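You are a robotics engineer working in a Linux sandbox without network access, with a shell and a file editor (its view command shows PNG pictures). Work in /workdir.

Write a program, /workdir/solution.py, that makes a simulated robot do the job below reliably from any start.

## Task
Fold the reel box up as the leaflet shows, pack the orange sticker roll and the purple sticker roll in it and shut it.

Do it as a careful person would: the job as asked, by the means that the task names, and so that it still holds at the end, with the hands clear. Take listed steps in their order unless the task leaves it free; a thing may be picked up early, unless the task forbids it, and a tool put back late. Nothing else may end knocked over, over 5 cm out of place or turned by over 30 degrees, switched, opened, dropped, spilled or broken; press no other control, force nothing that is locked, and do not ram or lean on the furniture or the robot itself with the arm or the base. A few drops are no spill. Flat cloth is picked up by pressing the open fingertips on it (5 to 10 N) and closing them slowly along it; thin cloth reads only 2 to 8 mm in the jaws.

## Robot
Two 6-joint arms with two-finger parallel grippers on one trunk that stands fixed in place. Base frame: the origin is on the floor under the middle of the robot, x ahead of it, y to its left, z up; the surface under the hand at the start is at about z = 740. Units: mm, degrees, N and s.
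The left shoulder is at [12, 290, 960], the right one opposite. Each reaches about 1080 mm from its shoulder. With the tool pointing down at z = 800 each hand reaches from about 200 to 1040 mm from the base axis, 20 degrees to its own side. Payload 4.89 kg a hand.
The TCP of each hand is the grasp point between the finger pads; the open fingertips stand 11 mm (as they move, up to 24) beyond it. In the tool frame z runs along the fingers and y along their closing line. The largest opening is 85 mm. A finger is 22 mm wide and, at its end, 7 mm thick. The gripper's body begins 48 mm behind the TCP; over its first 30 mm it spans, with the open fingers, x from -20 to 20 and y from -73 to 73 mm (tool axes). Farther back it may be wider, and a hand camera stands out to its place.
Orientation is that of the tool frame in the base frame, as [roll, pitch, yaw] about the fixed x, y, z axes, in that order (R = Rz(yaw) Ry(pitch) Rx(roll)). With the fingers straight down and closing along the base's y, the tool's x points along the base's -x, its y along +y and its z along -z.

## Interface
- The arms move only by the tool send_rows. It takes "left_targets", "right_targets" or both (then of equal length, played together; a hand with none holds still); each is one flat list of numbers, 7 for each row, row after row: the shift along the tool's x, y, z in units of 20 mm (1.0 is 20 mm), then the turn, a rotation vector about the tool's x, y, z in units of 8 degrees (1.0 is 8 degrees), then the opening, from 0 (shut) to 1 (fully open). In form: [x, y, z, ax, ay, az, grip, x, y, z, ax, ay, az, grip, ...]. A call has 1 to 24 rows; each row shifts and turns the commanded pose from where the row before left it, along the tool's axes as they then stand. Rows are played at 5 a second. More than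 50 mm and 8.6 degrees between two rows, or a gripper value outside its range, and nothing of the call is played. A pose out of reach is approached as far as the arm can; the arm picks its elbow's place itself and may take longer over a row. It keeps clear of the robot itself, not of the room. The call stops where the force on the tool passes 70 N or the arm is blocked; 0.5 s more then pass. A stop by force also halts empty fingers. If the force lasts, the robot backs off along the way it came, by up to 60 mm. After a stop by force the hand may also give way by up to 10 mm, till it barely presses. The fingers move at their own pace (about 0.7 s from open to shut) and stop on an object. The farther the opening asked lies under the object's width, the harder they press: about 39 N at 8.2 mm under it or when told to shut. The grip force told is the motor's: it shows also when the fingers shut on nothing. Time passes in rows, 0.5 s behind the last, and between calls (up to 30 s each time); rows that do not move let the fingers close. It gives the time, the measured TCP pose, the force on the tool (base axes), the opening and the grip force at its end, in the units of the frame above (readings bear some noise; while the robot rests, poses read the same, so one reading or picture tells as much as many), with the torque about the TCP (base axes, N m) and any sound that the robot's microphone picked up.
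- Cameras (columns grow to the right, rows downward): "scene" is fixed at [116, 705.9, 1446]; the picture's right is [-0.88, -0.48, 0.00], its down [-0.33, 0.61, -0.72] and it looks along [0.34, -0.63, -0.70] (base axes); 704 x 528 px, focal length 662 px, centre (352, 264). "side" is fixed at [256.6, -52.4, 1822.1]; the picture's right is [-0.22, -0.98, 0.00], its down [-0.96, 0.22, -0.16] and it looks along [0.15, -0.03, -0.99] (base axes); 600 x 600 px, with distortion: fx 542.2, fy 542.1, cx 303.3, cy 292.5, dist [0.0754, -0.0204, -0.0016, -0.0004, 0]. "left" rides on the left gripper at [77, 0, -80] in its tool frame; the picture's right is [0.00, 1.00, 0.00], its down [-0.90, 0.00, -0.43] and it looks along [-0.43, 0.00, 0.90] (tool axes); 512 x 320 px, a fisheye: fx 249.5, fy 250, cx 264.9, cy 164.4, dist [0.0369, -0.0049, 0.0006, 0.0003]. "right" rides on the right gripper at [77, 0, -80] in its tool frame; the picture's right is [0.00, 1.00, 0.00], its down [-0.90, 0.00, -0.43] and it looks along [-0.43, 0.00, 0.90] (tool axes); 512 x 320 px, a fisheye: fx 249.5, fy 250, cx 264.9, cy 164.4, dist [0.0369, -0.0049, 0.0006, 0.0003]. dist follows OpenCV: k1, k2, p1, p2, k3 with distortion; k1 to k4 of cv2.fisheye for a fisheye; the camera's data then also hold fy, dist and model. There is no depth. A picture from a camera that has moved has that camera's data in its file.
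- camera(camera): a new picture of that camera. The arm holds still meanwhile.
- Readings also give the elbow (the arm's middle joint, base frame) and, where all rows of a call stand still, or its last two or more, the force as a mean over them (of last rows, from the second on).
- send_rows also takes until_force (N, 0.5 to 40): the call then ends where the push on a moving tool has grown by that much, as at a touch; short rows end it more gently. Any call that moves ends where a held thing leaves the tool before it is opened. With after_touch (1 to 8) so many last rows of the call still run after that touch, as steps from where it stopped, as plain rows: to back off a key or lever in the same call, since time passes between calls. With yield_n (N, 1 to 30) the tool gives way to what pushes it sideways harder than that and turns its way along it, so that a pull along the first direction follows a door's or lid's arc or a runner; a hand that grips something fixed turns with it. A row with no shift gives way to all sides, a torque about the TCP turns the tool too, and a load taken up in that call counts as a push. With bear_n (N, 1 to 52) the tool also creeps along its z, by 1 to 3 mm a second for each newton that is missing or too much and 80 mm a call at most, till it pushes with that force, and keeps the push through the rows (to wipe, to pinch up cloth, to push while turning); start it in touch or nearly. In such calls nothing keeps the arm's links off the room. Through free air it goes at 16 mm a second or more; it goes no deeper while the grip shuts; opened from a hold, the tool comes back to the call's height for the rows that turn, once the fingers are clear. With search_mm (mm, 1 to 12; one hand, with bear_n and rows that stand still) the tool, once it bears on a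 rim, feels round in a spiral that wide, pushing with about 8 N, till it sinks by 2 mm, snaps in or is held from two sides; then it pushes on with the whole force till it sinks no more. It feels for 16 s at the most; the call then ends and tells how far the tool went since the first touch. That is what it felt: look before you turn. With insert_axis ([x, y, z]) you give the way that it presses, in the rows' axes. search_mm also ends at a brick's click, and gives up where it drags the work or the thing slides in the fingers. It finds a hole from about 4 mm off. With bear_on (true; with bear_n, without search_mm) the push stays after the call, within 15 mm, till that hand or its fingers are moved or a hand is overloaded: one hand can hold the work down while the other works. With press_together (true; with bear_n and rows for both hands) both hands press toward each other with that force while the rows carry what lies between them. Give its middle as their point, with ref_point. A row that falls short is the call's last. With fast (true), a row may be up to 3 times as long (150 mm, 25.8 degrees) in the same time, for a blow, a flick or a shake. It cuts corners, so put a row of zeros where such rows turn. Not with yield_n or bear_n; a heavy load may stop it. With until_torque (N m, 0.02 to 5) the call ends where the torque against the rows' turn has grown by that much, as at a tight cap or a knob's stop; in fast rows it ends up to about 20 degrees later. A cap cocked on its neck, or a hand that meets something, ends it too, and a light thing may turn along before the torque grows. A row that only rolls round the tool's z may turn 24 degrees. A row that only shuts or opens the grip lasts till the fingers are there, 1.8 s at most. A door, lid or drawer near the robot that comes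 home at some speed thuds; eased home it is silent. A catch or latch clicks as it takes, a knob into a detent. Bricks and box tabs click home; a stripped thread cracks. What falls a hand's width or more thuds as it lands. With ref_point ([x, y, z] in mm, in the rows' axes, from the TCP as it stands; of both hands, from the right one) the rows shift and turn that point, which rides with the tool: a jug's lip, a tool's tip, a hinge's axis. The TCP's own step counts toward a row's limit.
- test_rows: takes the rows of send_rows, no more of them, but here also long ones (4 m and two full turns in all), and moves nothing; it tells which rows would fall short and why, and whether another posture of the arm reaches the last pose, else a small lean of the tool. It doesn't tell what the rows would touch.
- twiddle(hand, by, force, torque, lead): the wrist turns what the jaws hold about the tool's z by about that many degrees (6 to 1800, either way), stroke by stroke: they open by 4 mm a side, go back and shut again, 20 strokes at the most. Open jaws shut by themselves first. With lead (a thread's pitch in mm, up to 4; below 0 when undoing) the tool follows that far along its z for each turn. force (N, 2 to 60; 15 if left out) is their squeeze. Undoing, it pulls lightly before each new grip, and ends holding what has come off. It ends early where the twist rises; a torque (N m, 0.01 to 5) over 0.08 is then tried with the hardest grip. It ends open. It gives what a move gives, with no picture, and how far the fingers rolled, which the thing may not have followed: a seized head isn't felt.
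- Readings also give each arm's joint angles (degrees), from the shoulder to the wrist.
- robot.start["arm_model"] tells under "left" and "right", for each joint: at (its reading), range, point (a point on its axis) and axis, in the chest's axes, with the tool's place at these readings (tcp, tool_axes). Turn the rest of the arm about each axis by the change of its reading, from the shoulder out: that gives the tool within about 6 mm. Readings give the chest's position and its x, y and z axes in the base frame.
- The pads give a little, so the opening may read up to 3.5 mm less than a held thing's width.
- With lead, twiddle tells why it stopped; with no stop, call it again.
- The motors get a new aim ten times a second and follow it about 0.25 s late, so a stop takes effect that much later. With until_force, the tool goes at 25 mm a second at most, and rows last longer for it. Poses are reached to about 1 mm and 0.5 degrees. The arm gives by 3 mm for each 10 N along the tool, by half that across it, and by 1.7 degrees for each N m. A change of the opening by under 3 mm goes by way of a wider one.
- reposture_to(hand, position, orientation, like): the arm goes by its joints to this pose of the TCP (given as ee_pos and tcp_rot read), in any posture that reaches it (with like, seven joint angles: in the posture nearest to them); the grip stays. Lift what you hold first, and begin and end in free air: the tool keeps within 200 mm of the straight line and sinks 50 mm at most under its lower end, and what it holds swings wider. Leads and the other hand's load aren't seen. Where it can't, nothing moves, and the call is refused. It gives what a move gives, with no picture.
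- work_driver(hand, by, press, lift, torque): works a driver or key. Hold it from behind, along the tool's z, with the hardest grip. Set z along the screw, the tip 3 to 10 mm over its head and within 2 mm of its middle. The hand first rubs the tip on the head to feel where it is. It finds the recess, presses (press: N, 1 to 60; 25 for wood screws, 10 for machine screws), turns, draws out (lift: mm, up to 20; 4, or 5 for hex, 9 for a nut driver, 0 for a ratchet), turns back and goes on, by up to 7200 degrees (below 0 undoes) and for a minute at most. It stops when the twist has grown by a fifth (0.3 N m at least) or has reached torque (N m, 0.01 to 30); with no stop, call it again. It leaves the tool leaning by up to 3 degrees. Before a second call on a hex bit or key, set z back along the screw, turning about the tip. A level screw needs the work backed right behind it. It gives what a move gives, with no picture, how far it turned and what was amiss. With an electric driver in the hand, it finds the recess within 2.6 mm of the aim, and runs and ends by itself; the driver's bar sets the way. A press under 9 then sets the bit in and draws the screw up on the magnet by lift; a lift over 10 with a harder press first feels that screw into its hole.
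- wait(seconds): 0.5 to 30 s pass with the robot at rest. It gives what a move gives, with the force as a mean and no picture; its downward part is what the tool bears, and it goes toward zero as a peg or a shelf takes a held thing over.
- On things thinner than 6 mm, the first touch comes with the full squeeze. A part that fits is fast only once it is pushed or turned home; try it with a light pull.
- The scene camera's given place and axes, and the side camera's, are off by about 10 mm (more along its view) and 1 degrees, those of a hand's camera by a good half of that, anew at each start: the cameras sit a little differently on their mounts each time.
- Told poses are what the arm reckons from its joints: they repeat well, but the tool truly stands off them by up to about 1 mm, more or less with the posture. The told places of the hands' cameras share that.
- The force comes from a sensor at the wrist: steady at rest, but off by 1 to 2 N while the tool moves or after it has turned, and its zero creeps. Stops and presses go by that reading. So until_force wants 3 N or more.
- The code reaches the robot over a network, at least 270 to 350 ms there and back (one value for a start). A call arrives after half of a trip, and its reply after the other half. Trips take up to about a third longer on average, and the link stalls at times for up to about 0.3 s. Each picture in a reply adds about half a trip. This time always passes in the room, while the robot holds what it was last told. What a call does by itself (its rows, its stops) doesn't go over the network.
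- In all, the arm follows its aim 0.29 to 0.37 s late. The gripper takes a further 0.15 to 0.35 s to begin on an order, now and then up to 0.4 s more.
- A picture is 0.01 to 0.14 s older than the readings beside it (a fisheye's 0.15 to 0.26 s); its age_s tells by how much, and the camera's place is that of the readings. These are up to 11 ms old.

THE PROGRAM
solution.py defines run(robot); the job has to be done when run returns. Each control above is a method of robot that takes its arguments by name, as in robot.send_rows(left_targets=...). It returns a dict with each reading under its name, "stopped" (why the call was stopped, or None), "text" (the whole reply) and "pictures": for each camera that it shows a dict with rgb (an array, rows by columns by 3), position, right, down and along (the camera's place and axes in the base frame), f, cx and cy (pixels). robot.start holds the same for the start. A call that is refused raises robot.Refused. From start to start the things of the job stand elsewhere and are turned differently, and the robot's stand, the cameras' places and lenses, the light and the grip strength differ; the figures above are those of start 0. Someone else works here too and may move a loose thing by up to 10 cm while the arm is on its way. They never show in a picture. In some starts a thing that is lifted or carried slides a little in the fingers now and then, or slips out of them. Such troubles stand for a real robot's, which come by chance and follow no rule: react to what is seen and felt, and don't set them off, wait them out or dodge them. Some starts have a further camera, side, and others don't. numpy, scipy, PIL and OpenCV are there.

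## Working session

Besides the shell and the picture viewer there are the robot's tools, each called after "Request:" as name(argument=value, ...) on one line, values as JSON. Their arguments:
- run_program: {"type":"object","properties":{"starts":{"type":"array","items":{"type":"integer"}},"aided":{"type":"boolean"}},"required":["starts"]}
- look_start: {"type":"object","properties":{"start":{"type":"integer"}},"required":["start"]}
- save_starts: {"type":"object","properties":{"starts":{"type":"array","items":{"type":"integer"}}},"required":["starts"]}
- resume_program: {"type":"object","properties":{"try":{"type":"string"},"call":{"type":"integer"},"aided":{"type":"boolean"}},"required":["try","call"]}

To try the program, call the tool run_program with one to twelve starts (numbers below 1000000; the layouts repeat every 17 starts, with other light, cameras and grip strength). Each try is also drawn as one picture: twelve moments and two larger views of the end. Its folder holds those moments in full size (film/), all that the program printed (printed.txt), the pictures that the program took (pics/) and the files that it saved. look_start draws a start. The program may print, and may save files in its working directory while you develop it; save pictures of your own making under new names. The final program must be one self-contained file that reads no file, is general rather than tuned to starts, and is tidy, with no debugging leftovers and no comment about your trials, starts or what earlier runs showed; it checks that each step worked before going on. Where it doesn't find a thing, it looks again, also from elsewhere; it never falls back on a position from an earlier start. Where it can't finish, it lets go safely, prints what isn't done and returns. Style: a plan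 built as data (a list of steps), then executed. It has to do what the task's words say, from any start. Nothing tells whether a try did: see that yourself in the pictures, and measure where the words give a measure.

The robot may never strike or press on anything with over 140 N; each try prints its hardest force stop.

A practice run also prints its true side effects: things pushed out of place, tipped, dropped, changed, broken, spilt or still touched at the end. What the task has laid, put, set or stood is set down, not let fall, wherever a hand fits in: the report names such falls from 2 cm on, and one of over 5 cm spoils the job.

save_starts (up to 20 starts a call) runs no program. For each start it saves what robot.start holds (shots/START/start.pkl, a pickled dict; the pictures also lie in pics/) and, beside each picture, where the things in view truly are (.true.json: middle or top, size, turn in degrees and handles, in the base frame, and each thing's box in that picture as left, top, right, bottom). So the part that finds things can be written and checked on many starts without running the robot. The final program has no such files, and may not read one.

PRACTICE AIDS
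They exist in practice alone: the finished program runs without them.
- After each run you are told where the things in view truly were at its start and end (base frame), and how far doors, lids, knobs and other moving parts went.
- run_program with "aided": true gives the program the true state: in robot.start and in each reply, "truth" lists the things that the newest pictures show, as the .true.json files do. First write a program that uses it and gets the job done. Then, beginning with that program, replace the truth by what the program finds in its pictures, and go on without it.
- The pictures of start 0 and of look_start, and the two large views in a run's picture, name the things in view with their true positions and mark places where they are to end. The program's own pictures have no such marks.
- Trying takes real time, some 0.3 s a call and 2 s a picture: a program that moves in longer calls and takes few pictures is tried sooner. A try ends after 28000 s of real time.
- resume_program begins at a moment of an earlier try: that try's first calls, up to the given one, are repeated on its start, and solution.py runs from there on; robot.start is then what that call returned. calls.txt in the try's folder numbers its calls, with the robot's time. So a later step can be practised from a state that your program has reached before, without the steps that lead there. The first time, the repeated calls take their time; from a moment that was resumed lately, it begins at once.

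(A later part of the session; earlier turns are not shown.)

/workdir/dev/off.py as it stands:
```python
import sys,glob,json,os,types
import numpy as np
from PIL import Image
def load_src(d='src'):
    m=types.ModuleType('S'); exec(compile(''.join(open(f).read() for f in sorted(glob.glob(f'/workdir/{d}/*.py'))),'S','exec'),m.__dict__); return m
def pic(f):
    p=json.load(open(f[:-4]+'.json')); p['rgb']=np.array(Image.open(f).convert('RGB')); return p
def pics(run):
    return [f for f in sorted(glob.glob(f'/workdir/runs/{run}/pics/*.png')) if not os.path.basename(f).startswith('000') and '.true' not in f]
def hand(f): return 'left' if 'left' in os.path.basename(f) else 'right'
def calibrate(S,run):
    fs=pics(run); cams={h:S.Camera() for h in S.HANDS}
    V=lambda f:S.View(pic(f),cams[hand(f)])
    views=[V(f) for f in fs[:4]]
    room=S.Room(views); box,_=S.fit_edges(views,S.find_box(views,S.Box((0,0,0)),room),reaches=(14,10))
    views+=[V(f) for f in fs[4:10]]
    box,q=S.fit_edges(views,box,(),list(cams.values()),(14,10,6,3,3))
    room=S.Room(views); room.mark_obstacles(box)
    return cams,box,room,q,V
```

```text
Trouble with 'fold up the near side': stopped in row 4 (left hand): the force on the tool passed its limit at 70 N (the readings are from after the stop); the commanded pose is now the measured one
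Done: fold up the near side
Done: fold in the far front ear
Done: fold in the near front ear
Done: fold in the far back ear
Done: fold in the near back ear
Done: set the far side upright
Done: set the near side upright
Done: lift the front wall off the table
Done: fold up the front wall
Done: roll the inner wall over and click its tabs in
Done: lift the back wall off the table
Done: stand the back wall up
Done: fold in the near wing
Done: fold in the far wing
Done: fold in the flap
Done: pack the orange roll
Done: pack the purple roll
Done: see that both rolls lie well in the box
Done: shut the lid
The box is folded, packed and shut.

start 408: the program ran to its end; ended at 846 s after 403 calls; force stops 1, the hardest at 70 N; side effects: none; picture: runs/086_start408/film.png
truly, at the start (base frame, mm): reel box middle [329.0, 63.0, 741.0], turned -17.0 degrees; sticker roll middle [436.0, -152.0, 750.0], turned -94.0 degrees; reel box inside top [329.0, 65.0, 743.0], turned -17.0 degrees; sticker roll middle [472.0, -287.0, 750.0], turned -150.0 degrees; leaflet middle [707.0, 197.0, 873.0], turned -108.0 degrees; reel box right back ear middle [452.0, 134.0, 741.0], turned to 0.0 degrees (shut 90.0, open 0.0); reel box right lid wing middle [471.0, 234.0, 741.0], turned to 0.0 degrees (shut 90.0, open 0.0); reel box right side middle [423.0, 35.0, 741.0], turned to -0.0 degrees (shut 90.0, open 0.0); reel box back wall middle [358.0, 162.0, 741.0], turned to -0.0 degrees (shut 90.0, open 0.0); reel box lid middle [386.0, 256.0, 741.0], turned to 0.0 degrees (shut 90.0, open 0.0); reel box lid flap middle [413.0, 346.0, 741.0], turned to 0.0 degrees (shut 90.0, open 0.0); reel box right front ear middle [393.0, -65.0, 741.0], turned to -0.0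 degrees (shut 90.0, open 0.0); reel box left lid wing middle [303.0, 284.0, 741.0], turned to 0.0 degrees (shut 90.0, open 0.0); reel box left back ear middle [264.0, 190.0, 741.0], turned to 0.0 degrees (shut 90.0, open 0.0); reel box front wall middle [299.0, -36.0, 741.0], turned to -0.0 degrees (shut 90.0, open 0.0); reel box left side middle [235.0, 91.0, 741.0], turned to -0.0 degrees (shut 90.0, open 0.0)
truly, at the end (base frame, mm): reel box middle [389.0, 90.0, 741.0], turned -11.0 degrees; sticker roll middle [420.0, 96.0, 753.0], turned -106.0 degrees; reel box inside top [390.0, 91.0, 743.0], turned -11.0 degrees; sticker roll middle [362.0, 84.0, 753.0], turned -161.0 degrees; reel box wall top middle [374.0, 15.0, 790.0], turned to 87.2 degrees (shut 90.0, open 0.0); reel box lid middle [391.0, 97.0, 789.0], turned to 93.0 degrees (shut 90.0, open 0.0); reel box lid flap middle [376.0, 23.0, 769.0], turned to 86.6 degrees (shut 90.0, open 0.0); reel box front wall middle [374.0, 12.0, 766.0], turned to 89.4 degrees (shut 90.0, open 0.0); reel box inner wall middle [375.0, 19.0, 766.0], turned to 92.0 degrees (shut 90.0, open 0.0); reel box left front ear middle [331.0, 24.0, 765.0], turned to 89.6 degrees (shut 90.0, open 0.0); reel box right front ear middle [417.0, 7.0, 765.0], turned to 89.6 degrees (shut 90.0, open 0.0); reel box left lid wing middle [324.0, 107.0, 771.0], turned to 96.4 degrees (shut 90.0, open 0.0); reel box right lid wing middle [457.0, 80.0, 771.0], turned to 94.9 degrees (shut 90.0, open 0.0); reel box back wall middle [405.0, 168.0, 766.0], turned to 87.4 degrees (shut 90.0, open 0.0); reel box left side middle [317.0, 104.0, 766.0], turned to 91.4 degrees (shut 90.0, open 0.0); reel box right side middle [461.0, 75.0, 766.0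], turned to 91.6 degrees (shut 90.0, open 0.0)
truly, parts that move: reel box right back ear turns from 90 (shut) to 0 (open) degrees: 0 at the start, -74.7 to 156.8 on the way, 89.5 at the end; reel box right lid wing turns from 90 (shut) to 0 (open) degrees: 0 at the start, 0 to 159.9 on the way, 94.9 at the end; reel box right side turns from 90 (shut) to 0 (open) degrees: -0 at the start, -0 to 159.6 on the way, 91.6 at the end; reel box back wall turns from 90 (shut) to 0 (open) degrees: -0 at the start, -0.1 to 90.5 on the way, 87.4 at the end; reel box lid turns from 90 (shut) to 0 (open) degrees: 0 at the start, -2.2 to 93 on the way, 93 at the end; reel box lid flap turns from 90 (shut) to 0 (open) degrees: 0 at the start, 0 to 101.5 on the way, 86.6 at the end; reel box right front ear turns from 90 (shut) to 0 (open) degrees: -0 at the start, -74.7 to 157.1 on the way, 89.6 at the end; reel box left lid wing turns from 90 (shut) to 0 (open) degrees: 0 at the start, 0 to 162.6 on the way, 96.4 at the end
Done: find the blank and the rolls
Done: fold up the far side
Done: fold up the near side
Done: fold in the far front ear
Done: fold in the near front ear
Done: fold in the far back ear
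Done: fold in the near back ear
Done: set the far side upright
Done: set the near side upright
Done: lift the front wall off the table
Done: fold up the front wall
Done: roll the inner wall over and click its tabs in
Trouble with 'lift the back wall off the table': stopped in row 4 (left hand): the force on the tool passed its limit at 70 N (the readings are from after the stop); the commanded pose is now the measured one
Done: lift the back wall off the table
Done: stand the back wall up
Done: fold in the near wing
Done: fold in the far wing
Done: fold in the flap
Done: pack the orange roll
Done: pack the purple roll
Done: see that both rolls lie well in the box
Done: shut the lid
The box is folded, packed and shut.

start 410: the program ran to its end; ended at 831 s after 371 calls; force stops 0; side effects: none; picture: runs/086_start410/film.png
truly, at the start (base frame, mm): reel box middle [645.0, 143.0, 741.0], turned 30.0 degrees; sticker roll middle [795.0, -82.0, 750.0], turned -159.0 degrees; reel box inside top [644.0, 144.0, 743.0], turned 30.0 degrees; sticker roll middle [866.0, -169.0, 750.0], turned 114.0 degrees; reel box right back ear middle [678.0, 281.0, 741.0], turned to 0.0 degrees (shut 90.0, open 0.0); reel box back wall middle [593.0, 232.0, 741.0], turned to -0.0 degrees (shut 90.0, open 0.0); reel box right side middle [729.0, 192.0, 741.0], turned to -0.0 degrees (shut 90.0, open 0.0); reel box right lid wing middle [618.0, 364.0, 741.0], turned to 0.0 degrees (shut 90.0, open 0.0); reel box lid middle [544.0, 317.0, 741.0], turned to -0.0 degrees (shut 90.0, open 0.0); reel box left back ear middle [508.0, 182.0, 741.0], turned to 0.0 degrees (shut 90.0, open 0.0); reel box right front ear middle [782.0, 101.0, 741.0], turned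 to -0.0 degrees (shut 90.0, open 0.0); reel box left side middle [560.0, 93.0, 741.0], turned to -0.0 degrees (shut 90.0, open 0.0); reel box front wall middle [696.0, 53.0, 741.0], turned to -0.0 degrees (shut 90.0, open 0.0); reel box left lid wing middle [466.0, 275.0, 741.0], turned to 0.0 degrees (shut 90.0, open 0.0); reel box wall top middle [710.0, 30.0, 741.0], turned to -0.0 degrees (shut 90.0, open 0.0); leaflet middle [951.0, 221.0, 873.0], turned -82.0 degrees
truly, at the end (base frame, mm): reel box middle [599.0, 86.0, 741.0], turned 20.0 degrees; sticker roll middle [622.0, 109.0, 753.0], turned -139.0 degrees; reel box inside top [599.0, 88.0, 743.0], turned 20.0 degrees; sticker roll middle [580.0, 69.0, 753.0], turned 133.0 degrees; reel box wall top middle [625.0, 15.0, 790.0], turned to 87.4 degrees (shut 90.0, open 0.0); reel box lid middle [597.0, 93.0, 789.0], turned to 93.1 degrees (shut 90.0, open 0.0); reel box lid flap middle [622.0, 23.0, 769.0], turned to 86.6 degrees (shut 90.0, open 0.0); reel box front wall middle [626.0, 12.0, 766.0], turned to 89.4 degrees (shut 90.0, open 0.0); reel box inner wall middle [624.0, 18.0, 766.0], turned to 91.7 degrees (shut 90.0, open 0.0); reel box left front ear middle [584.0, 0.0, 765.0], turned to 89.6 degrees (shut 90.0, open 0.0); reel box right front ear middle [667.0, 30.0, 765.0], turned to 89.6 degrees (shut 90.0, open 0.0); reel box left lid wing middle [534.0, 67.0, 771.0], turned to 96.0 degrees (shut 90.0, open 0.0); reel box right lid wing middle [661.0, 113.0, 771.0], turned to 96.1 degrees (shut 90.0, open 0.0); reel box back wall middle [572.0, 162.0, 766.0], turned to 87.4 degrees (shut 90.0, open 0.0); reel box left side middle [530.0, 61.0, 766.0], turned to 91.5 degrees (shut 90.0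, open 0.0); reel box right side middle [668.0, 111.0, 766.0], turned to 91.5 degrees (shut 90.0, open 0.0)
truly, parts that move: reel box right back ear turns from 90 (shut) to 0 (open) degrees: 0 at the start, -73.2 to 159.6 on the way, 89.5 at the end; reel box back wall turns from 90 (shut) to 0 (open) degrees: -0 at the start, -0.7 to 90.6 on the way, 87.4 at the end; reel box right side turns from 90 (shut) to 0 (open) degrees: -0 at the start, -0 to 159.2 on the way, 91.5 at the end; reel box right lid wing turns from 90 (shut) to 0 (open) degrees: 0 at the start, -2.2 to 161.7 on the way, 96.1 at the end; reel box lid turns from 90 (shut) to 0 (open) degrees: -0 at the start, -5.4 to 93.1 on the way, 93.1 at the end; reel box left back ear turns from 90 (shut) to 0 (open) degrees: 0 at the start, -74.1 to 156.8 on the way, 89.5 at the end; reel box right front ear turns from 90 (shut) to 0 (open) degrees: -0 at the start, -73.3 to 157.5 on the way, 89.6 at the end; reel box left side turns from 90 (shut) to 0 (open) degrees: -0 at the start, -0.1 to 159.4 on the way, 91.5 at the end
Done: find the blank and the rolls
Done: fold up the far side
Done: fold up the near side
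Done: fold in the near front ear
Done: fold in the far back ear
Done: fold in the near back ear
Done: fold in the far front ear
Done: set the far side upright
Done: set the near side upright
Done: lift the front wall off the table
Done: fold up the front wall
Done: roll the inner wall over and click its tabs in
Done: lift the back wall off the table
Done: stand the back wall up
Done: fold in the far wing
Done: fold in the near wing
Done: fold in the flap
Done: pack the orange roll
Done: pack the purple roll
Done: see that both rolls lie well in the box
Done: shut the lid
The box is folded, packed and shut.

start 412: the program ran to its end; ended at 852 s after 384 calls; force stops 0; side effects: none; picture: runs/086_start412/film.png
truly, at the start (base frame, mm): reel box middle [730.0, 169.0, 741.0], turned -62.0 degrees; sticker roll middle [498.0, -54.0, 750.0], turned 141.0 degrees; reel box inside top [731.0, 170.0, 743.0], turned -62.0 degrees; sticker roll middle [636.0, -109.0, 750.0], turned 105.0 degrees; reel box left front ear middle [591.0, 205.0, 741.0], turned to -0.0 degrees (shut 90.0, open 0.0); reel box left side middle [683.0, 256.0, 741.0], turned to -0.0 degrees (shut 90.0, open 0.0); reel box front wall middle [639.0, 120.0, 741.0], turned to -0.0 degrees (shut 90.0, open 0.0); reel box wall top middle [615.0, 107.0, 741.0], turned to -0.0 degrees (shut 90.0, open 0.0); reel box inner wall middle [591.0, 94.0, 741.0], turned to 0.0 degrees (shut 90.0, open 0.0); reel box left back ear middle [773.0, 304.0, 741.0], turned to 0.0 degrees (shut 90.0, open 0.0); reel box right front ear middle [684.0, 33.0, 741.0], turned to -0.0 degrees (shut 90.0, open 0.0); reel box back wall middle [821.0, 218.0, 741.0], turned to -0.0 degrees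 (shut 90.0, open 0.0); reel box right side middle [777.0, 83.0, 741.0], turned to -0.0 degrees (shut 90.0, open 0.0); reel box right back ear middle [867.0, 132.0, 741.0], turned to 0.0 degrees (shut 90.0, open 0.0); reel box left lid wing middle [868.0, 344.0, 741.0], turned to 0.0 degrees (shut 90.0, open 0.0); reel box lid middle [907.0, 265.0, 741.0], turned to 0.0 degrees (shut 90.0, open 0.0)
truly, at the end (base frame, mm): reel box middle [638.0, 132.0, 741.0], turned -30.0 degrees; sticker roll middle [669.0, 130.0, 753.0], turned 113.0 degrees; reel box inside top [638.0, 134.0, 743.0], turned -30.0 degrees; sticker roll middle [610.0, 135.0, 753.0], turned 77.0 degrees; reel box wall top middle [599.0, 67.0, 790.0], turned to 86.1 degrees (shut 90.0, open 0.0); reel box lid middle [641.0, 138.0, 788.0], turned to 93.5 degrees (shut 90.0, open 0.0); reel box lid flap middle [603.0, 74.0, 767.0], turned to 86.1 degrees (shut 90.0, open 0.0); reel box front wall middle [597.0, 64.0, 766.0], turned to 89.4 degrees (shut 90.0, open 0.0); reel box inner wall middle [601.0, 70.0, 766.0], turned to 93.0 degrees (shut 90.0, open 0.0); reel box left front ear middle [561.0, 89.0, 765.0], turned to 89.6 degrees (shut 90.0, open 0.0); reel box right front ear middle [637.0, 44.0, 765.0], turned to 89.6 degrees (shut 90.0, open 0.0); reel box left lid wing middle [582.0, 170.0, 770.0], turned to 97.9 degrees (shut 90.0, open 0.0); reel box right lid wing middle [698.0, 102.0, 770.0], turned to 96.7 degrees (shut 90.0, open 0.0); reel box back wall middle [678.0, 201.0, 766.0], turned to 87.5 degrees (shut 90.0, open 0.0); reel box left side middle [574.0, 170.0, 766.0], turned to 90.3 degrees (shut 90.0, open 0.0); reel box right side middle [701.0, 95.0, 766.0], turned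 to 91.5 degrees (shut 90.0, open 0.0)
truly, parts that move: reel box left front ear turns from 90 (shut) to 0 (open) degrees: -0 at the start, -75.6 to 160.3 on the way, 89.6 at the end; reel box left side turns from 90 (shut) to 0 (open) degrees: -0 at the start, -0 to 159.9 on the way, 90.3 at the end; reel box front wall turns from 90 (shut) to 0 (open) degrees: -0 at the start, -0 to 90.8 on the way, 89.4 at the end; reel box wall top turns from 90 (shut) to 0 (open) degrees: -0 at the start, -0.3 to 98.2 on the way, 86.1 at the end; reel box inner wall turns from 90 (shut) to 0 (open) degrees: 0 at the start, 0 to 109.3 on the way, 93 at the end; reel box left back ear turns from 90 (shut) to 0 (open) degrees: 0 at the start, -75.6 to 160.9 on the way, 89.4 at the end; reel box right front ear turns from 90 (shut) to 0 (open) degrees: -0 at the start, -73.2 to 157.7 on the way, 89.6 at the end; reel box back wall turns from 90 (shut) to 0 (open) degrees: -0 at the start, -0.8 to 90.6 on the way, 87.5 at the end
Done: find the blank and the rolls
Done: fold up the far side
Done: fold up the near side
Done: fold in the far back ear
Done: fold in the near back ear
Done: fold in the far front ear
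Done: fold in the near front ear
Done: set the far side upright
Done: set the near side upright
Done: lift the front wall off the table
Done: fold up the front wall
Done: roll the inner wall over and click its tabs in
Done: lift the back wall off the table
Done: stand the back wall up
Done: fold in the far wing
Done: fold in the near wing
Done: fold in the flap
Done: pack the orange roll
Done: pack the purple roll
Done: see that both rolls lie well in the box
Done: shut the lid
The box is folded, packed and shut.

start 413: the program ran to its end; ended at 828 s after 370 calls; force stops 0; side effects: none; picture: runs/086_start413/film.png
truly, at the start (base frame, mm): reel box middle [696.0, 158.0, 741.0], turned -41.0 degrees; sticker roll middle [451.0, 8.0, 750.0], turned 138.0 degrees; reel box inside top [697.0, 159.0, 743.0], turned -41.0 degrees; sticker roll middle [745.0, -85.0, 750.0], turned -108.0 degrees; reel box left back ear middle [689.0, 300.0, 741.0], turned to 0.0 degrees (shut 90.0, open 0.0); reel box left side middle [622.0, 222.0, 741.0], turned to -0.0 degrees (shut 90.0, open 0.0); reel box left lid wing middle [764.0, 370.0, 741.0], turned to 0.0 degrees (shut 90.0, open 0.0); reel box inner wall middle [593.0, 39.0, 741.0], turned to 0.0 degrees (shut 90.0, open 0.0); reel box back wall middle [764.0, 236.0, 741.0], turned to -0.0 degrees (shut 90.0, open 0.0); reel box left front ear middle [553.0, 143.0, 741.0], turned to -0.0 degrees (shut 90.0, open 0.0); reel box wall top middle [611.0, 59.0, 741.0], turned to -0.0 degrees (shut 90.0, open 0.0); reel box right front ear middle [702.0, 14.0, 741.0], turned to -0.0 degrees (shut 90.0, open 0.0); reel box lid middle [828.0, 310.0, 741.0], turned to 0.0 degrees (shut 90.0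, open 0.0); reel box front wall middle [629.0, 80.0, 741.0], turned to -0.0 degrees (shut 90.0, open 0.0); reel box lid flap middle [889.0, 381.0, 741.0], turned to 0.0 degrees (shut 90.0, open 0.0); reel box right back ear middle [838.0, 171.0, 741.0], turned to 0.0 degrees (shut 90.0, open 0.0)
truly, at the end (base frame, mm): reel box middle [645.0, 147.0, 741.0], turned -29.0 degrees; sticker roll middle [676.0, 147.0, 753.0], turned 110.0 degrees; reel box inside top [645.0, 149.0, 743.0], turned -29.0 degrees; sticker roll middle [615.0, 151.0, 753.0], turned -138.0 degrees; reel box wall top middle [608.0, 81.0, 790.0], turned to 84.1 degrees (shut 90.0, open 0.0); reel box lid middle [648.0, 154.0, 788.0], turned to 93.9 degrees (shut 90.0, open 0.0); reel box inner wall middle [610.0, 84.0, 766.0], turned to 95.0 degrees (shut 90.0, open 0.0); reel box front wall middle [606.0, 78.0, 766.0], turned to 89.4 degrees (shut 90.0, open 0.0); reel box lid flap middle [612.0, 88.0, 766.0], turned to 85.8 degrees (shut 90.0, open 0.0); reel box right front ear middle [647.0, 60.0, 765.0], turned to 89.6 degrees (shut 90.0, open 0.0); reel box left front ear middle [569.0, 102.0, 765.0], turned to 89.6 degrees (shut 90.0, open 0.0); reel box right lid wing middle [707.0, 118.0, 769.0], turned to 94.1 degrees (shut 90.0, open 0.0); reel box left lid wing middle [588.0, 184.0, 769.0], turned to 95.8 degrees (shut 90.0, open 0.0); reel box back wall middle [683.0, 218.0, 766.0], turned to 87.5 degrees (shut 90.0, open 0.0); reel box right side middle [709.0, 112.0, 766.0], turned to 91.5 degrees (shut 90.0, open 0.0); reel box left side middle [580.0, 183.0, 766.0], turned to 91.5 degrees (shut 90.0, open 0.0)
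truly, parts that move: reel box left back ear turns from 90 (shut) to 0 (open) degrees: 0 at the start, -74.6 to 157.3 on the way, 89.5 at the end; reel box left side turns from 90 (shut) to 0 (open) degrees: -0 at the start, -0 to 159.6 on the way, 91.5 at the end; reel box left lid wing turns from 90 (shut) to 0 (open) degrees: 0 at the start, -1 to 161.6 on the way, 95.8 at the end; reel box inner wall turns from 90 (shut) to 0 (open) degrees: 0 at the start, 0 to 110.5 on the way, 95 at the end; reel box back wall turns from 90 (shut) to 0 (open) degrees: -0 at the start, -0.1 to 90.5 on the way, 87.5 at the end; reel box left front ear turns from 90 (shut) to 0 (open) degrees: -0 at the start, -74.6 to 158.7 on the way, 89.6 at the end; reel box wall top turns from 90 (shut) to 0 (open) degrees: -0 at the start, -0.2 to 98.5 on the way, 84.1 at the end; reel box right front ear turns from 90 (shut) to 0 (open) degrees: -0 at the start, -73 to 159.3 on the way, 89.6 at the end
Done: find the blank and the rolls
Done: fold up the far side
Done: fold up the near side
Done: fold in the far front ear
Done: fold in the near front ear
Done: fold in the far back ear
Done: fold in the near back ear
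Done: set the far side upright
Done: set the near side upright
Done: lift the front wall off the table
Done: fold up the front wall
Done: roll the inner wall over and click its tabs in
Done: lift the back wall off the table
Done: stand the back wall up
Done: fold in the far wing
Done: fold in the near wing
Done: fold in the flap
Done: pack the orange roll
Done: pack the purple roll
Done: see that both rolls lie well in the box
Done: shut the lid
The box is folded, packed and shut.

start 414: the program ran to its end; ended at 799 s after 369 calls; force stops 0; side effects: none; picture: runs/086_start414/film.png
truly, at the start (base frame, mm): reel box middle [727.0, 91.0, 741.0], turned -169.0 degrees; sticker roll middle [533.0, 25.0, 750.0], turned 76.0 degrees; reel box inside top [727.0, 90.0, 743.0], turned -169.0 degrees; sticker roll middle [595.0, -106.0, 750.0], turned 57.0 degrees; reel box inner wall middle [698.0, 246.0, 741.0], turned to 0.0 degrees (shut 90.0, open 0.0); reel box wall top middle [703.0, 220.0, 741.0], turned to -0.0 degrees (shut 90.0, open 0.0); reel box right lid wing middle [678.0, -126.0, 741.0], turned to 0.0 degrees (shut 90.0, open 0.0); reel box front wall middle [708.0, 193.0, 741.0], turned to -0.0 degrees (shut 90.0, open 0.0); reel box right front ear middle [611.0, 177.0, 741.0], turned to -0.0 degrees (shut 90.0, open 0.0); reel box lid flap middle [781.0, -198.0, 741.0], turned to 0.0 degrees (shut 90.0, open 0.0); reel box left front ear middle [804.0, 213.0, 741.0], turned to -0.0 degrees (shut 90.0, open 0.0); reel box lid middle [764.0, -106.0, 741.0], turned to 0.0 degrees (shut 90.0, open 0.0); reel box right back ear middle [650.0, -28.0, 741.0], turned to 0.0 degrees (shut 90.0, open 0.0); reel box back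 wall middle [746.0, -10.0, 741.0], turned to -0.0 degrees (shut 90.0, open 0.0); reel box right side middle [630.0, 73.0, 741.0], turned to -0.0 degrees (shut 90.0, open 0.0); reel box left lid wing middle [851.0, -93.0, 741.0], turned to 0.0 degrees (shut 90.0, open 0.0)
truly, at the end (base frame, mm): reel box middle [716.0, 77.0, 741.0], turned -161.0 degrees; sticker roll middle [747.0, 73.0, 753.0], turned 95.0 degrees; reel box inside top [717.0, 75.0, 743.0], turned -161.0 degrees; sticker roll middle [687.0, 79.0, 753.0], turned 76.0 degrees; reel box wall top middle [692.0, 149.0, 790.0], turned to 87.3 degrees (shut 90.0, open 0.0); reel box lid flap middle [695.0, 141.0, 770.0], turned to 87.1 degrees (shut 90.0, open 0.0); reel box lid middle [719.0, 70.0, 790.0], turned to 92.5 degrees (shut 90.0, open 0.0); reel box front wall middle [691.0, 152.0, 766.0], turned to 89.4 degrees (shut 90.0, open 0.0); reel box inner wall middle [693.0, 145.0, 766.0], turned to 91.9 degrees (shut 90.0, open 0.0); reel box right front ear middle [650.0, 135.0, 765.0], turned to 89.6 degrees (shut 90.0, open 0.0); reel box left front ear middle [734.0, 163.0, 765.0], turned to 89.6 degrees (shut 90.0, open 0.0); reel box right lid wing middle [654.0, 52.0, 771.0], turned to 95.9 degrees (shut 90.0, open 0.0); reel box left lid wing middle [782.0, 95.0, 771.0], turned to 96.1 degrees (shut 90.0, open 0.0); reel box right side middle [646.0, 53.0, 766.0], turned to 90.4 degrees (shut 90.0, open 0.0); reel box back wall middle [742.0, 1.0, 766.0], turned to 87.4 degrees (shut 90.0, open 0.0); reel box left side middle [786.0, 100.0, 766.0], turned to 91.5 degrees (shut 90.0, open 0.0)
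truly, parts that move: reel box inner wall turns from 90 (shut) to 0 (open) degrees: 0 at the start, 0 to 109.6 on the way, 91.9 at the end; reel box wall top turns from 90 (shut) to 0 (open) degrees: -0 at the start, -0.3 to 98.2 on the way, 87.3 at the end; reel box right lid wing turns from 90 (shut) to 0 (open) degrees: 0 at the start, -0.2 to 161.6 on the way, 95.9 at the end; reel box front wall turns from 90 (shut) to 0 (open) degrees: -0 at the start, -0.1 to 91 on the way, 89.4 at the end; reel box right front ear turns from 90 (shut) to 0 (open) degrees: -0 at the start, -72.7 to 160.6 on the way, 89.6 at the end; reel box lid flap turns from 90 (shut) to 0 (open) degrees: 0 at the start, 0 to 102 on the way, 87.1 at the end; reel box left front ear turns from 90 (shut) to 0 (open) degrees: -0 at the start, -74 to 155.8 on the way, 89.6 at the end; reel box lid turns from 90 (shut) to 0 (open) degrees: 0 at the start, -2.3 to 92.5 on the way, 92.5 at the end
Done: find the blank and the rolls
Done: fold up the far side
Done: fold up the near side
Done: fold in the far front ear
Done: fold in the near front ear
Done: fold in the near back ear
Done: fold in the far back ear
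Done: set the far side upright
Done: set the near side upright
Done: lift the front wall off the table
Done: fold up the front wall
Done: roll the inner wall over and click its tabs in
Done: lift the back wall off the table
Done: stand the back wall up
Done: fold in the far wing
Done: fold in the near wing
Done: fold in the flap
Done: pack the orange roll
Done: pack the purple roll
Done: see that both rolls lie well in the box
Done: shut the lid
The box is folded, packed and shut.

start 415: the program ran to its end; ended at 763 s after 353 calls; force stops 0; side effects: none; picture: runs/086_start415/film.png
truly, at the start (base frame, mm): reel box middle [437.0, 64.0, 741.0], turned 9.0 degrees; sticker roll middle [389.0, -202.0, 750.0], turned 72.0 degrees; reel box inside top [437.0, 65.0, 743.0], turned 9.0 degrees; sticker roll middle [595.0, -358.0, 750.0], turned 42.0 degrees; reel box right side middle [534.0, 79.0, 741.0], turned to -0.0 degrees (shut 90.0, open 0.0); reel box right front ear middle [550.0, -25.0, 741.0], turned to -0.0 degrees (shut 90.0, open 0.0); reel box right back ear middle [519.0, 180.0, 741.0], turned to 0.0 degrees (shut 90.0, open 0.0); leaflet middle [830.0, -30.0, 873.0], turned -86.0 degrees; reel box front wall middle [453.0, -38.0, 741.0], turned to -0.0 degrees (shut 90.0, open 0.0); reel box back wall middle [422.0, 166.0, 741.0], turned to -0.0 degrees (shut 90.0, open 0.0); reel box wall top middle [457.0, -65.0, 741.0], turned to -0.0 degrees (shut 90.0, open 0.0); reel box inner wall middle [462.0, -92.0, 741.0], turned to 0.0 degrees (shut 90.0, open 0.0); reel box right lid wing middle [493.0, 279.0, 741.0], turned to 0.0 degrees (shut 90.0, open 0.0); reel box left side middle [340.0, 49.0, 741.0], turned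 to -0.0 degrees (shut 90.0, open 0.0); reel box lid middle [407.0, 263.0, 741.0], turned to 0.0 degrees (shut 90.0, open 0.0); reel box left front ear middle [357.0, -55.0, 741.0], turned to -0.0 degrees (shut 90.0, open 0.0)
truly, at the end (base frame, mm): reel box middle [445.0, 64.0, 741.0], turned 8.0 degrees; sticker roll middle [469.0, 82.0, 753.0], turned 81.0 degrees; reel box inside top [445.0, 66.0, 743.0], turned 8.0 degrees; sticker roll middle [418.0, 47.0, 753.0], turned 50.0 degrees; reel box wall top middle [457.0, -11.0, 790.0], turned to 88.0 degrees (shut 90.0, open 0.0); reel box lid middle [444.0, 71.0, 788.0], turned to 93.4 degrees (shut 90.0, open 0.0); reel box lid flap middle [455.0, -3.0, 768.0], turned to 86.3 degrees (shut 90.0, open 0.0); reel box front wall middle [457.0, -15.0, 766.0], turned to 89.4 degrees (shut 90.0, open 0.0); reel box inner wall middle [456.0, -7.0, 766.0], turned to 91.1 degrees (shut 90.0, open 0.0); reel box left front ear middle [413.0, -18.0, 765.0], turned to 89.6 degrees (shut 90.0, open 0.0); reel box right front ear middle [500.0, -5.0, 765.0], turned to 89.6 degrees (shut 90.0, open 0.0); reel box left lid wing middle [378.0, 58.0, 770.0], turned to 95.7 degrees (shut 90.0, open 0.0); reel box right lid wing middle [512.0, 78.0, 770.0], turned to 94.5 degrees (shut 90.0, open 0.0); reel box left side middle [373.0, 53.0, 766.0], turned to 91.5 degrees (shut 90.0, open 0.0); reel box back wall middle [434.0, 143.0, 766.0], turned to 87.4 degrees (shut 90.0, open 0.0); reel box right side middle [518.0, 75.0, 766.0], turned to 91.5 degrees (shut 90.0, open 0.0)
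truly, parts that move: reel box right side turns from 90 (shut) to 0 (open) degrees: -0 at the start, -0 to 159.5 on the way, 91.5 at the end; reel box right front ear turns from 90 (shut) to 0 (open) degrees: -0 at the start, -74.3 to 158.1 on the way, 89.6 at the end; reel box right back ear turns from 90 (shut) to 0 (open) degrees: 0 at the start, -74.2 to 156 on the way, 89.5 at the end; reel box front wall turns from 90 (shut) to 0 (open) degrees: -0 at the start, -0.3 to 90.9 on the way, 89.4 at the end; reel box back wall turns from 90 (shut) to 0 (open) degrees: -0 at the start, -0.1 to 90.6 on the way, 87.4 at the end; reel box wall top turns from 90 (shut) to 0 (open) degrees: -0 at the start, -0.4 to 98.5 on the way, 88 at the end; reel box inner wall turns from 90 (shut) to 0 (open) degrees: 0 at the start, 0 to 108.6 on the way, 91.1 at the end; reel box right lid wing turns from 90 (shut) to 0 (open) degrees: 0 at the start, -3.1 to 159.5 on the way, 94.5 at the end
Done: find the blank and the rolls
Done: fold up the far side
Done: fold up the near side
Done: fold in the far front ear
Done: fold in the near front ear
Done: fold in the far back ear
Done: fold in the near back ear
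Done: set the far side upright
Done: set the near side upright
Done: lift the front wall off the table
Done: fold up the front wall
Done: roll the inner wall over and click its tabs in
Done: lift the back wall off the table
Done: stand the back wall up
Done: fold in the far wing
Done: fold in the near wing
Done: fold in the flap
Done: pack the orange roll
Done: pack the purple roll
Done: see that both rolls lie well in the box
Done: shut the lid
The box is folded, packed and shut.

start 416: the program ran to its end; ended at 858 s after 383 calls; force stops 0; side effects: none; picture: runs/086_start416/film.png
truly, at the start (base frame, mm): reel box middle [511.0, 233.0, 741.0], turned -12.0 degrees; sticker roll middle [359.0, 5.0, 750.0], turned -58.0 degrees; reel box inside top [511.0, 235.0, 743.0], turned -12.0 degrees; sticker roll middle [681.0, -52.0, 750.0], turned -68.0 degrees; reel box right lid wing middle [640.0, 414.0, 741.0], turned to 0.0 degrees (shut 90.0, open 0.0); reel box lid middle [553.0, 430.0, 741.0], turned to 0.0 degrees (shut 90.0, open 0.0); reel box back wall middle [533.0, 334.0, 741.0], turned to -0.0 degrees (shut 90.0, open 0.0); reel box right back ear middle [628.0, 313.0, 741.0], turned to 0.0 degrees (shut 90.0, open 0.0); reel box lid flap middle [573.0, 521.0, 741.0], turned to 0.0 degrees (shut 90.0, open 0.0); reel box left lid wing middle [468.0, 451.0, 741.0], turned to 0.0 degrees (shut 90.0, open 0.0); reel box left back ear middle [437.0, 354.0, 741.0], turned to 0.0 degrees (shut 90.0, open 0.0); leaflet middle [806.0, 226.0, 873.0], turned -75.0 degrees; reel box right side middle [607.0, 212.0, 741.0], turned to -0.0 degrees (shut 90.0, open 0.0); reel box left side middle [415.0, 254.0, 741.0], turned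 to -0.0 degrees (shut 90.0, open 0.0); reel box right front ear middle [585.0, 110.0, 741.0], turned to -0.0 degrees (shut 90.0, open 0.0); reel box inner wall middle [478.0, 79.0, 741.0], turned to 0.0 degrees (shut 90.0, open 0.0)
truly, at the end (base frame, mm): reel box middle [479.0, 192.0, 741.0], turned 0.0 degrees; sticker roll middle [505.0, 205.0, 753.0], turned -57.0 degrees; reel box inside top [479.0, 194.0, 743.0], turned 0.0 degrees; sticker roll middle [454.0, 180.0, 753.0], turned -69.0 degrees; reel box wall top middle [479.0, 116.0, 790.0], turned to 89.8 degrees (shut 90.0, open 0.0); reel box lid middle [479.0, 199.0, 789.0], turned to 93.2 degrees (shut 90.0, open 0.0); reel box lid flap middle [479.0, 124.0, 768.0], turned to 86.5 degrees (shut 90.0, open 0.0); reel box front wall middle [479.0, 112.0, 766.0], turned to 89.4 degrees (shut 90.0, open 0.0); reel box inner wall middle [479.0, 120.0, 766.0], turned to 89.4 degrees (shut 90.0, open 0.0); reel box right front ear middle [524.0, 116.0, 765.0], turned to 89.6 degrees (shut 90.0, open 0.0); reel box left front ear middle [435.0, 116.0, 765.0], turned to 89.6 degrees (shut 90.0, open 0.0); reel box right lid wing middle [547.0, 196.0, 770.0], turned to 96.7 degrees (shut 90.0, open 0.0); reel box left lid wing middle [412.0, 196.0, 770.0], turned to 98.2 degrees (shut 90.0, open 0.0); reel box back wall middle [479.0, 272.0, 766.0], turned to 87.4 degrees (shut 90.0, open 0.0); reel box right side middle [553.0, 192.0, 766.0], turned to 91.6 degrees (shut 90.0, open 0.0); reel box left side middle [406.0, 192.0, 766.0], turned to 91.4 degrees (shut 90.0, open 0.0)
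truly, parts that move: reel box right lid wing turns from 90 (shut) to 0 (open) degrees: 0 at the start, 0 to 162.8 on the way, 96.7 at the end; reel box lid turns from 90 (shut) to 0 (open) degrees: 0 at the start, -3 to 93.2 on the way, 93.2 at the end; reel box back wall turns from 90 (shut) to 0 (open) degrees: -0 at the start, -0.1 to 90.6 on the way, 87.4 at the end; reel box right back ear turns from 90 (shut) to 0 (open) degrees: 0 at the start, -73.4 to 155.1 on the way, 89.5 at the end; reel box lid flap turns from 90 (shut) to 0 (open) degrees: 0 at the start, 0 to 102.9 on the way, 86.5 at the end; reel box left lid wing turns from 90 (shut) to 0 (open) degrees: 0 at the start, -1 to 165.3 on the way, 98.2 at the end; reel box left back ear turns from 90 (shut) to 0 (open) degrees: 0 at the start, -76.4 to 160.3 on the way, 89.5 at the end; reel box right side turns from 90 (shut) to 0 (open) degrees: -0 at the start, -0 to 159.2 on the way, 91.6 at the end
Done: find the blank and the rolls
Done: fold up the far side
Done: fold up the near side
Done: fold in the far front ear
Done: fold in the near front ear
Done: fold in the far back ear
Done: fold in the near back ear
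Done: set the far side upright
Done: set the near side upright
Done: lift the front wall off the table
Done: fold up the front wall
Done: roll the inner wall over and click its tabs in
Done: lift the back wall off the table
Done: stand the back wall up
Done: fold in the near wing
Done: fold in the far wing
Done: fold in the flap
Done: pack the orange roll
Done: pack the purple roll
Done: see that both rolls lie well in the box
Done: shut the lid
The box is folded, packed and shut.
```

```bash
cd /workdir && cmp solution.py dev/final_v6.py && ls runs/086_start407 | head; head -5 runs/086_start407/calls.txt | cut -c1-400; grep -n -i "passed its limit\|left the tool" runs/086_start40[178]/calls.txt | cut -c1-300; cat dev/mkstate.py; cat dev/hook.py; cat dev/verbose.py
```

```text
calls.txt
film
film.png
pics
printed.txt
solution.py
1 1.7 s send_rows
2 3.0 s wait
3 3.4 s camera
4 4.0 s camera
5 6.9 s send_rows
# mkstate.py RUN [src]: state files for resuming a run of the final build, by replaying its pictures
import sys,pickle; sys.path.insert(0,'/workdir/dev')
from off import *
run=sys.argv[1]; S=types.ModuleType('S'); exec(open(f'/workdir/runs/{run}/solution.py').read(),S.__dict__)
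fs=pics(run); st={'i':0}
calls=[int(l.split()[0]) for l in open(f'/workdir/runs/{run}/calls.txt') if 'camera' in l]
class A:
    aim={h:S.tool_pose((500,0,1200)) for h in S.HANDS}; clicked=True
    def __init__(s,r): pass
    def picture(s,c):
        f=fs[st['i']]; st['i']+=1
        if hand(f)!=c: raise RuntimeError('out of step at '+f)
        return pic(f)
    def move(s,*a,**k): return False
    def travel(s,*a): return True
    def holds(s,h): return False
S.Arms=A; perform=S.Job.perform
def p2(s,steps,*a):
    if st['i']:
        n=calls[st['i']-1]; print(n,os.path.basename(fs[st['i']-1]),steps[0].name)
        pickle.dump(dict(todo=[x.name for x in steps],place=s.box.place,folds=s.box.folds,rolls=s.rolls,packed=s.packed,cams={h:vars(c) for h,c in s.cameras.items()},clear=np.uint8(np.minimum(s.room.clear,250)),inside=np.int8(np.clip(s.room.inside,-120,120))),open(f'/workdir/runs/{run}/state_{n}.pkl','wb'))
    if steps[0].stage=='orange': sys.exit()
    perform(s,steps,*a)
S.Job.perform=p2
S.PLAN[:]=[s if s.stage=='survey' else s._replace(act=lambda *a:None) for s in S.PLAN]
class R: Refused=KeyError
S.print=lambda *a:None
S.run(R)


# ---- development hook
import traceback as _tb, pickle as _pk, json as _js
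_print=print
def print(*a):
    with open('log.txt','a') as f: _print(*a,file=f)
    if str(a[0]).startswith(('Trouble','Not done','The box')): _print(*a)
np.set_printoptions(precision=1,suppress=True,linewidth=200)
class _Proxy:
    def __init__(s,r): s.r=r; s.start=r.start; s.Refused=r.Refused; s.T={}; s.n=CALL0; s.t=0; s.note(r.start); s.n=CALL0
    def note(s,r):
        s.n+=1; s.t=r.get('t',s.t)
        for a in r.get('truth') or []: s.T[a['name'].replace('reel box ','')]=a
        odd=[l[:200] for l in r.get('text','').split('\n') if l and not l.startswith(('stops so far','taken','left_','right_','chest','t:','left joints','right joints'))]
        if odd and r is not s.start: print('   TEXT',s.n,s.t,odd)
        return r
    def __getattr__(s,k): return lambda **kw:s.note(getattr(s.r,k)(**kw))
def _truth(job,name):
    m={'far':'right','near':'left'} if job.box.mirror>0 else {'far':'left','near':'right'}
    n=' '.join(m.get(w,w) for w in name.split()).replace('wing','lid wing').replace('flap','lid flap')
    return job.arms.robot.T.get(n,{}).get('now',np.nan)
def _wrap():
    look,slide,perform,fit,meas=Job.look,Job.slide,Job.perform,fit_edges,measure
    def measure2(v,b,c):
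        r=meas(v,b,c); _S['q']=r[1]
        if r[1]<.9: print('   low agreement',round(r[1],2),r[0].place,{k:round(r[0].folds[k]) for k in c})
        return r
    globals()['measure']=measure2
    def look2(s,c={}):
        look(s,c); b=s.arms.robot.T.get('reel box'); e=s.box.place-[*b['centre'][:2],b['yaw']] if b else ''
        print(f"  look q{_S['q']:.2f}",s.box.place,e,*[f"{''.join(w[0] for w in k.split())}={s.box.folds[k]:.0f}/{_truth(s,k):.0f}" for k in c])
    def slide2(s,h,p): print('  slide',h.role,round(h.tip[0]),s.box.place,'->',p); slide(s,h,p)
    def perform2(s,steps,*a):
        r=s.arms.robot; i=_S['n']-len(steps)
        print(f'# {i} {steps[0].name} call {r.n} t {r.t:.0f}', s.margin(steps[0]).round() if steps[0].ways else '')
        if i: _pk.dump(dict(i=i,todo=[x.name for x in steps],place=s.box.place,folds=s.box.folds,rolls=s.rolls,packed=s.packed,cams={h:vars(c) for h,c in s.cameras.items()},aim={h:tuple(p) for h,p in s.arms.aim.items()},clear=np.uint8(np.minimum(s.room.clear,250)),inside=np.int8(np.clip(s.room.inside,-120,120))),open(f'state_{r.n}.pkl','wb'))
        perform(s,steps,*a)
    def glance2(s,role):
        def fit2(*a,**k):
            r=fit(*a,**k); print(f'  glance q{r[1]:.2f}',r[0].place-s.box.place); return r
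        globals()['fit_edges']=fit2
        try: glance(s,role)
        finally: globals()['fit_edges']=fit
    glance=Job.glance; note=Job.note_rolls
    def note2(s,v):
        old=dict(s.rolls); f=note(s,v)
        for c,p in f.items():
            if c not in old and s.box.folds['flap']>20: print('  roll',c,spot_in_box(s,c))
            elif c in old and np.linalg.norm(p-old[c])>20 and c not in s.packed: print('  roll',c,'jumped',old[c],p)
        return f
    Job.note_rolls=note2
    Job.look,Job.slide,Job.perform,Job.glance=look2,slide2,perform2,glance2
    if RESUME:
        import base64,zlib
        st=_pk.loads(zlib.decompress(base64.b64decode(RESUME))); init=Job.__init__
        def init2(s,r):
            init(s,r); s.box=Box(st['place'],st['folds']); s.rolls=st['rolls']; s.packed=set(st['packed'])
            for h in HANDS: vars(s.cameras[h]).update(st['cams'][h]); s.arms.aim[h]=Pose(*st['aim'][h]) if 'aim' in st else s.arms.aim[h]
            s.room=Room.__new__(Room); s.room.clear=np.float32(st['clear']); s.room.inside=np.float32(st['inside'])
        Job.__init__=init2
    if STOP: del PLAN[STOP:]
    _S['n']=len(PLAN)
    if 'FROM' in globals(): del PLAN[:FROM]
    elif RESUME: PLAN[:]=[x for x in PLAN if x.name in st['todo']] if 'todo' in st else PLAN[st['i']+(st['i']>9):]
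_S={}; _run=run
def run(robot):
    _wrap()
    try: _run(_Proxy(robot))
    except SystemError: pass
    except Exception: print('Trouble: crash',_tb.format_exc()[-900:])
_move=Arms.move; _jinit=Job.__init__
def _jinit2(s,r): _jinit(s,r); _S['job']=s
Job.__init__=_jinit2
def _move2(s,paths,*a,**k):
    try: return _move(s,paths,*a,**k)
    finally:
        b=_S['job'].box
        if min(s.tip(h)[2] for h in paths)<TABLE+VH:
            T=s.robot.T; cur={''.join(w[0] for w in n.split()):round(v['now']) for n,v in T.items() if 'now' in v}
            if 'reel box' in T: cur['box']=tuple(round(v) for v in T['reel box']['centre'][:2])
            ch=' '.join(f'{n}={v}' for n,v in cur.items() if _S.get('a',{}).get(n,0)!=v); _S['a']=cur
            print('    ',s.robot.n,*[f"{h[0]} {b.local(s.tip(h))} e{(s.measured(h,0).place-s.aim[h].place)@b.axes} F{(s.force(h)@b.axes).round()} w{s.width(h):.0f}" for h in paths],ch)
Arms.move=_move2; VH=230
```

View /workdir/runs/086_start407/film.png

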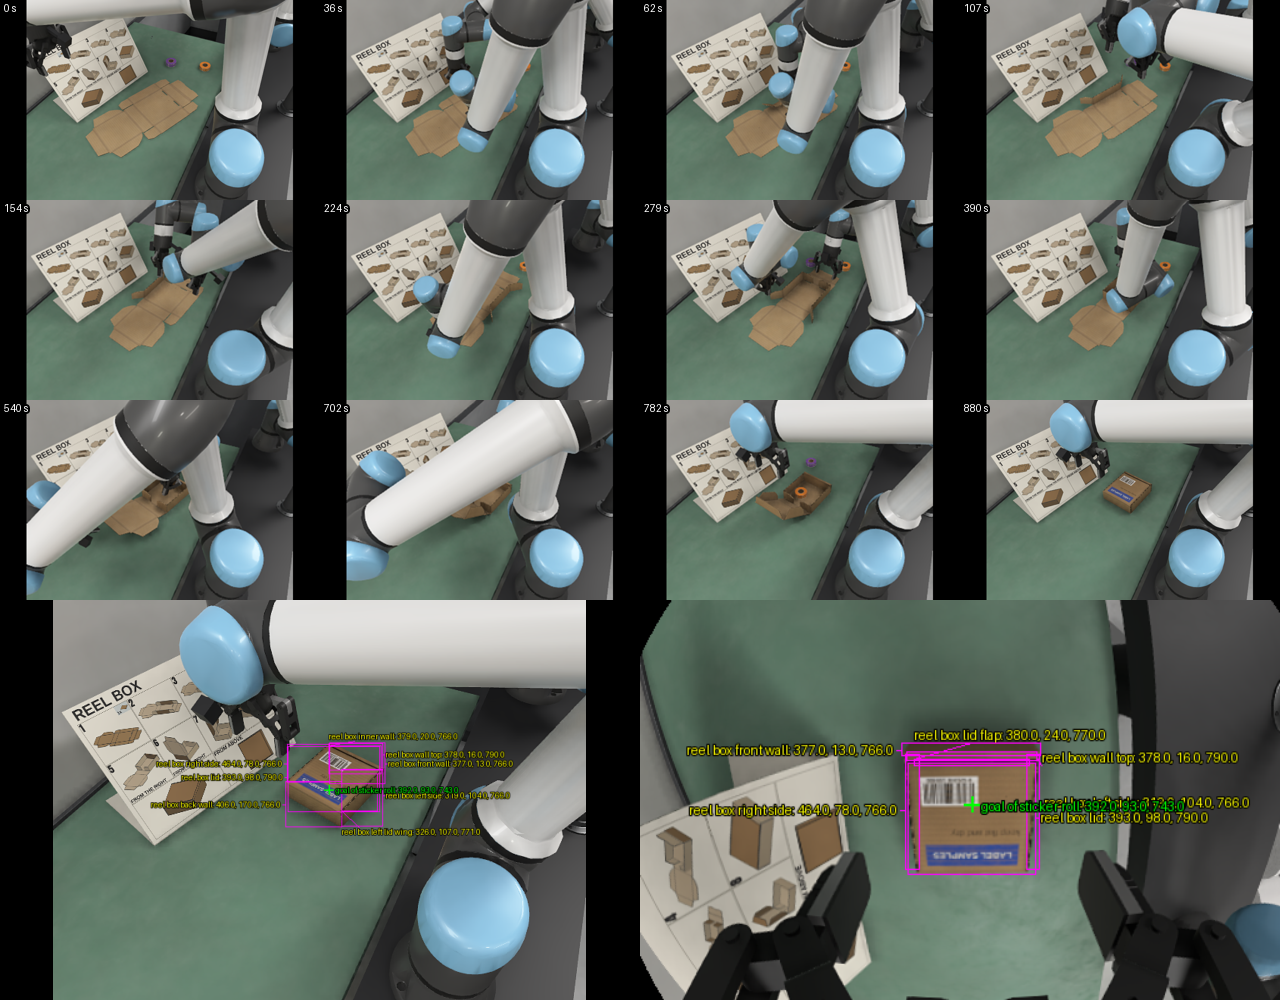

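```bash
cd /workdir && python3 dev/mkstate.py 086_start407 2>&1 | head -8; sed -n '44,100p' runs/086_start407/calls.txt | tr '\n' ';'; echo; python3 dev/mkstate.py 086_start408 2>&1 | tail -12; cat dev/first.py dev/once.py dev/split.py
```

```text
20 024_right.png fold up the far side
44 056_right.png fold up the near side
Traceback (most recent call last):
  File "/workdir/dev/mkstate.py", line 28, in <module>
    S.run(R)
    ~~~~~^^^
  File "<string>", line 1455, in run
  File "<string>", line 688, in look
44 83.3 s camera;45 88.0 s send_rows;46 89.4 s wait;47 89.7 s camera;48 94.1 s send_rows;49 95.9 s send_rows;50 97.1 s send_rows;51 98.3 s send_rows;52 99.6 s send_rows;53 100.8 s send_rows;54 102.2 s send_rows;55 103.8 s send_rows;56 104.7 s send_rows;57 107.0 s send_rows;58 110.5 s send_rows;59 111.8 s wait;60 112.2 s camera;61 112.7 s camera;62 122.3 s send_rows;63 123.7 s wait;64 126.1 s send_rows;65 127.6 s wait;66 127.9 s camera;67 130.8 s send_rows;68 132.6 s send_rows;69 135.2 s send_rows;70 138.2 s send_rows;71 140.9 s send_rows;72 142.3 s send_rows;73 145.7 s send_rows;74 147.0 s wait;75 147.5 s camera;76 148.1 s camera;77 151.9 s send_rows;78 153.3 s wait;79 153.7 s camera;80 158.2 s send_rows;81 160.0 s send_rows;82 161.2 s send_rows;83 162.4 s send_rows;84 163.7 s send_rows;85 164.9 s send_rows;86 166.2 s send_rows;87 167.4 s send_rows;88 168.8 s send_rows;89 170.6 s send_rows;90 172.1 s send_rows;91 173.5 s send_rows;92 174.8 s send_rows;93 178.4 s send_rows;94 180.2 s send_rows;95 182.0 s send_rows;96 187.2 s send_rows;97 198.1 s wait;98 200.9 s send_rows;99 202.5 s send_rows;100 206.0 s send_rows;
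Traceback (most recent call last):
  File "/workdir/dev/mkstate.py", line 28, in <module>
    S.run(R)
    ~~~~~^^^
  File "<string>", line 1455, in run
  File "<string>", line 688, in look
  File "<string>", line 672, in overview
  File "<string>", line 639, in views
  File "/workdir/dev/mkstate.py", line 12, in picture
    if hand(f)!=c: raise RuntimeError('out of step at '+f)
                   ^^^^^^^^^^^^^^^^^^^^^^^^^^^^^^^^^^^^^^^
RuntimeError: out of step at /workdir/runs/086_start408/pics/294_left.png

del_first=True
_perf=Job.perform
def _perf2(s,steps,*a):
    if _S.get('did',0)>=NSTEPS: raise SystemError
    _perf(s,steps,*a); _S['did']=_S.get('did',0)+1
Job.perform=_perf2
NSTEPS=1

ATTEMPTS=1

_jm=Job.move
def _jm2(s,step=40,swing=8,**paths):
    if len(paths)==1:
        (r,p),=paths.items()
        for q in p: _jm(s,step,swing,**{r:[q]})
    else: _jm(s,step,swing,**paths)
Job.move=_jm2
ATTEMPTS=1
```

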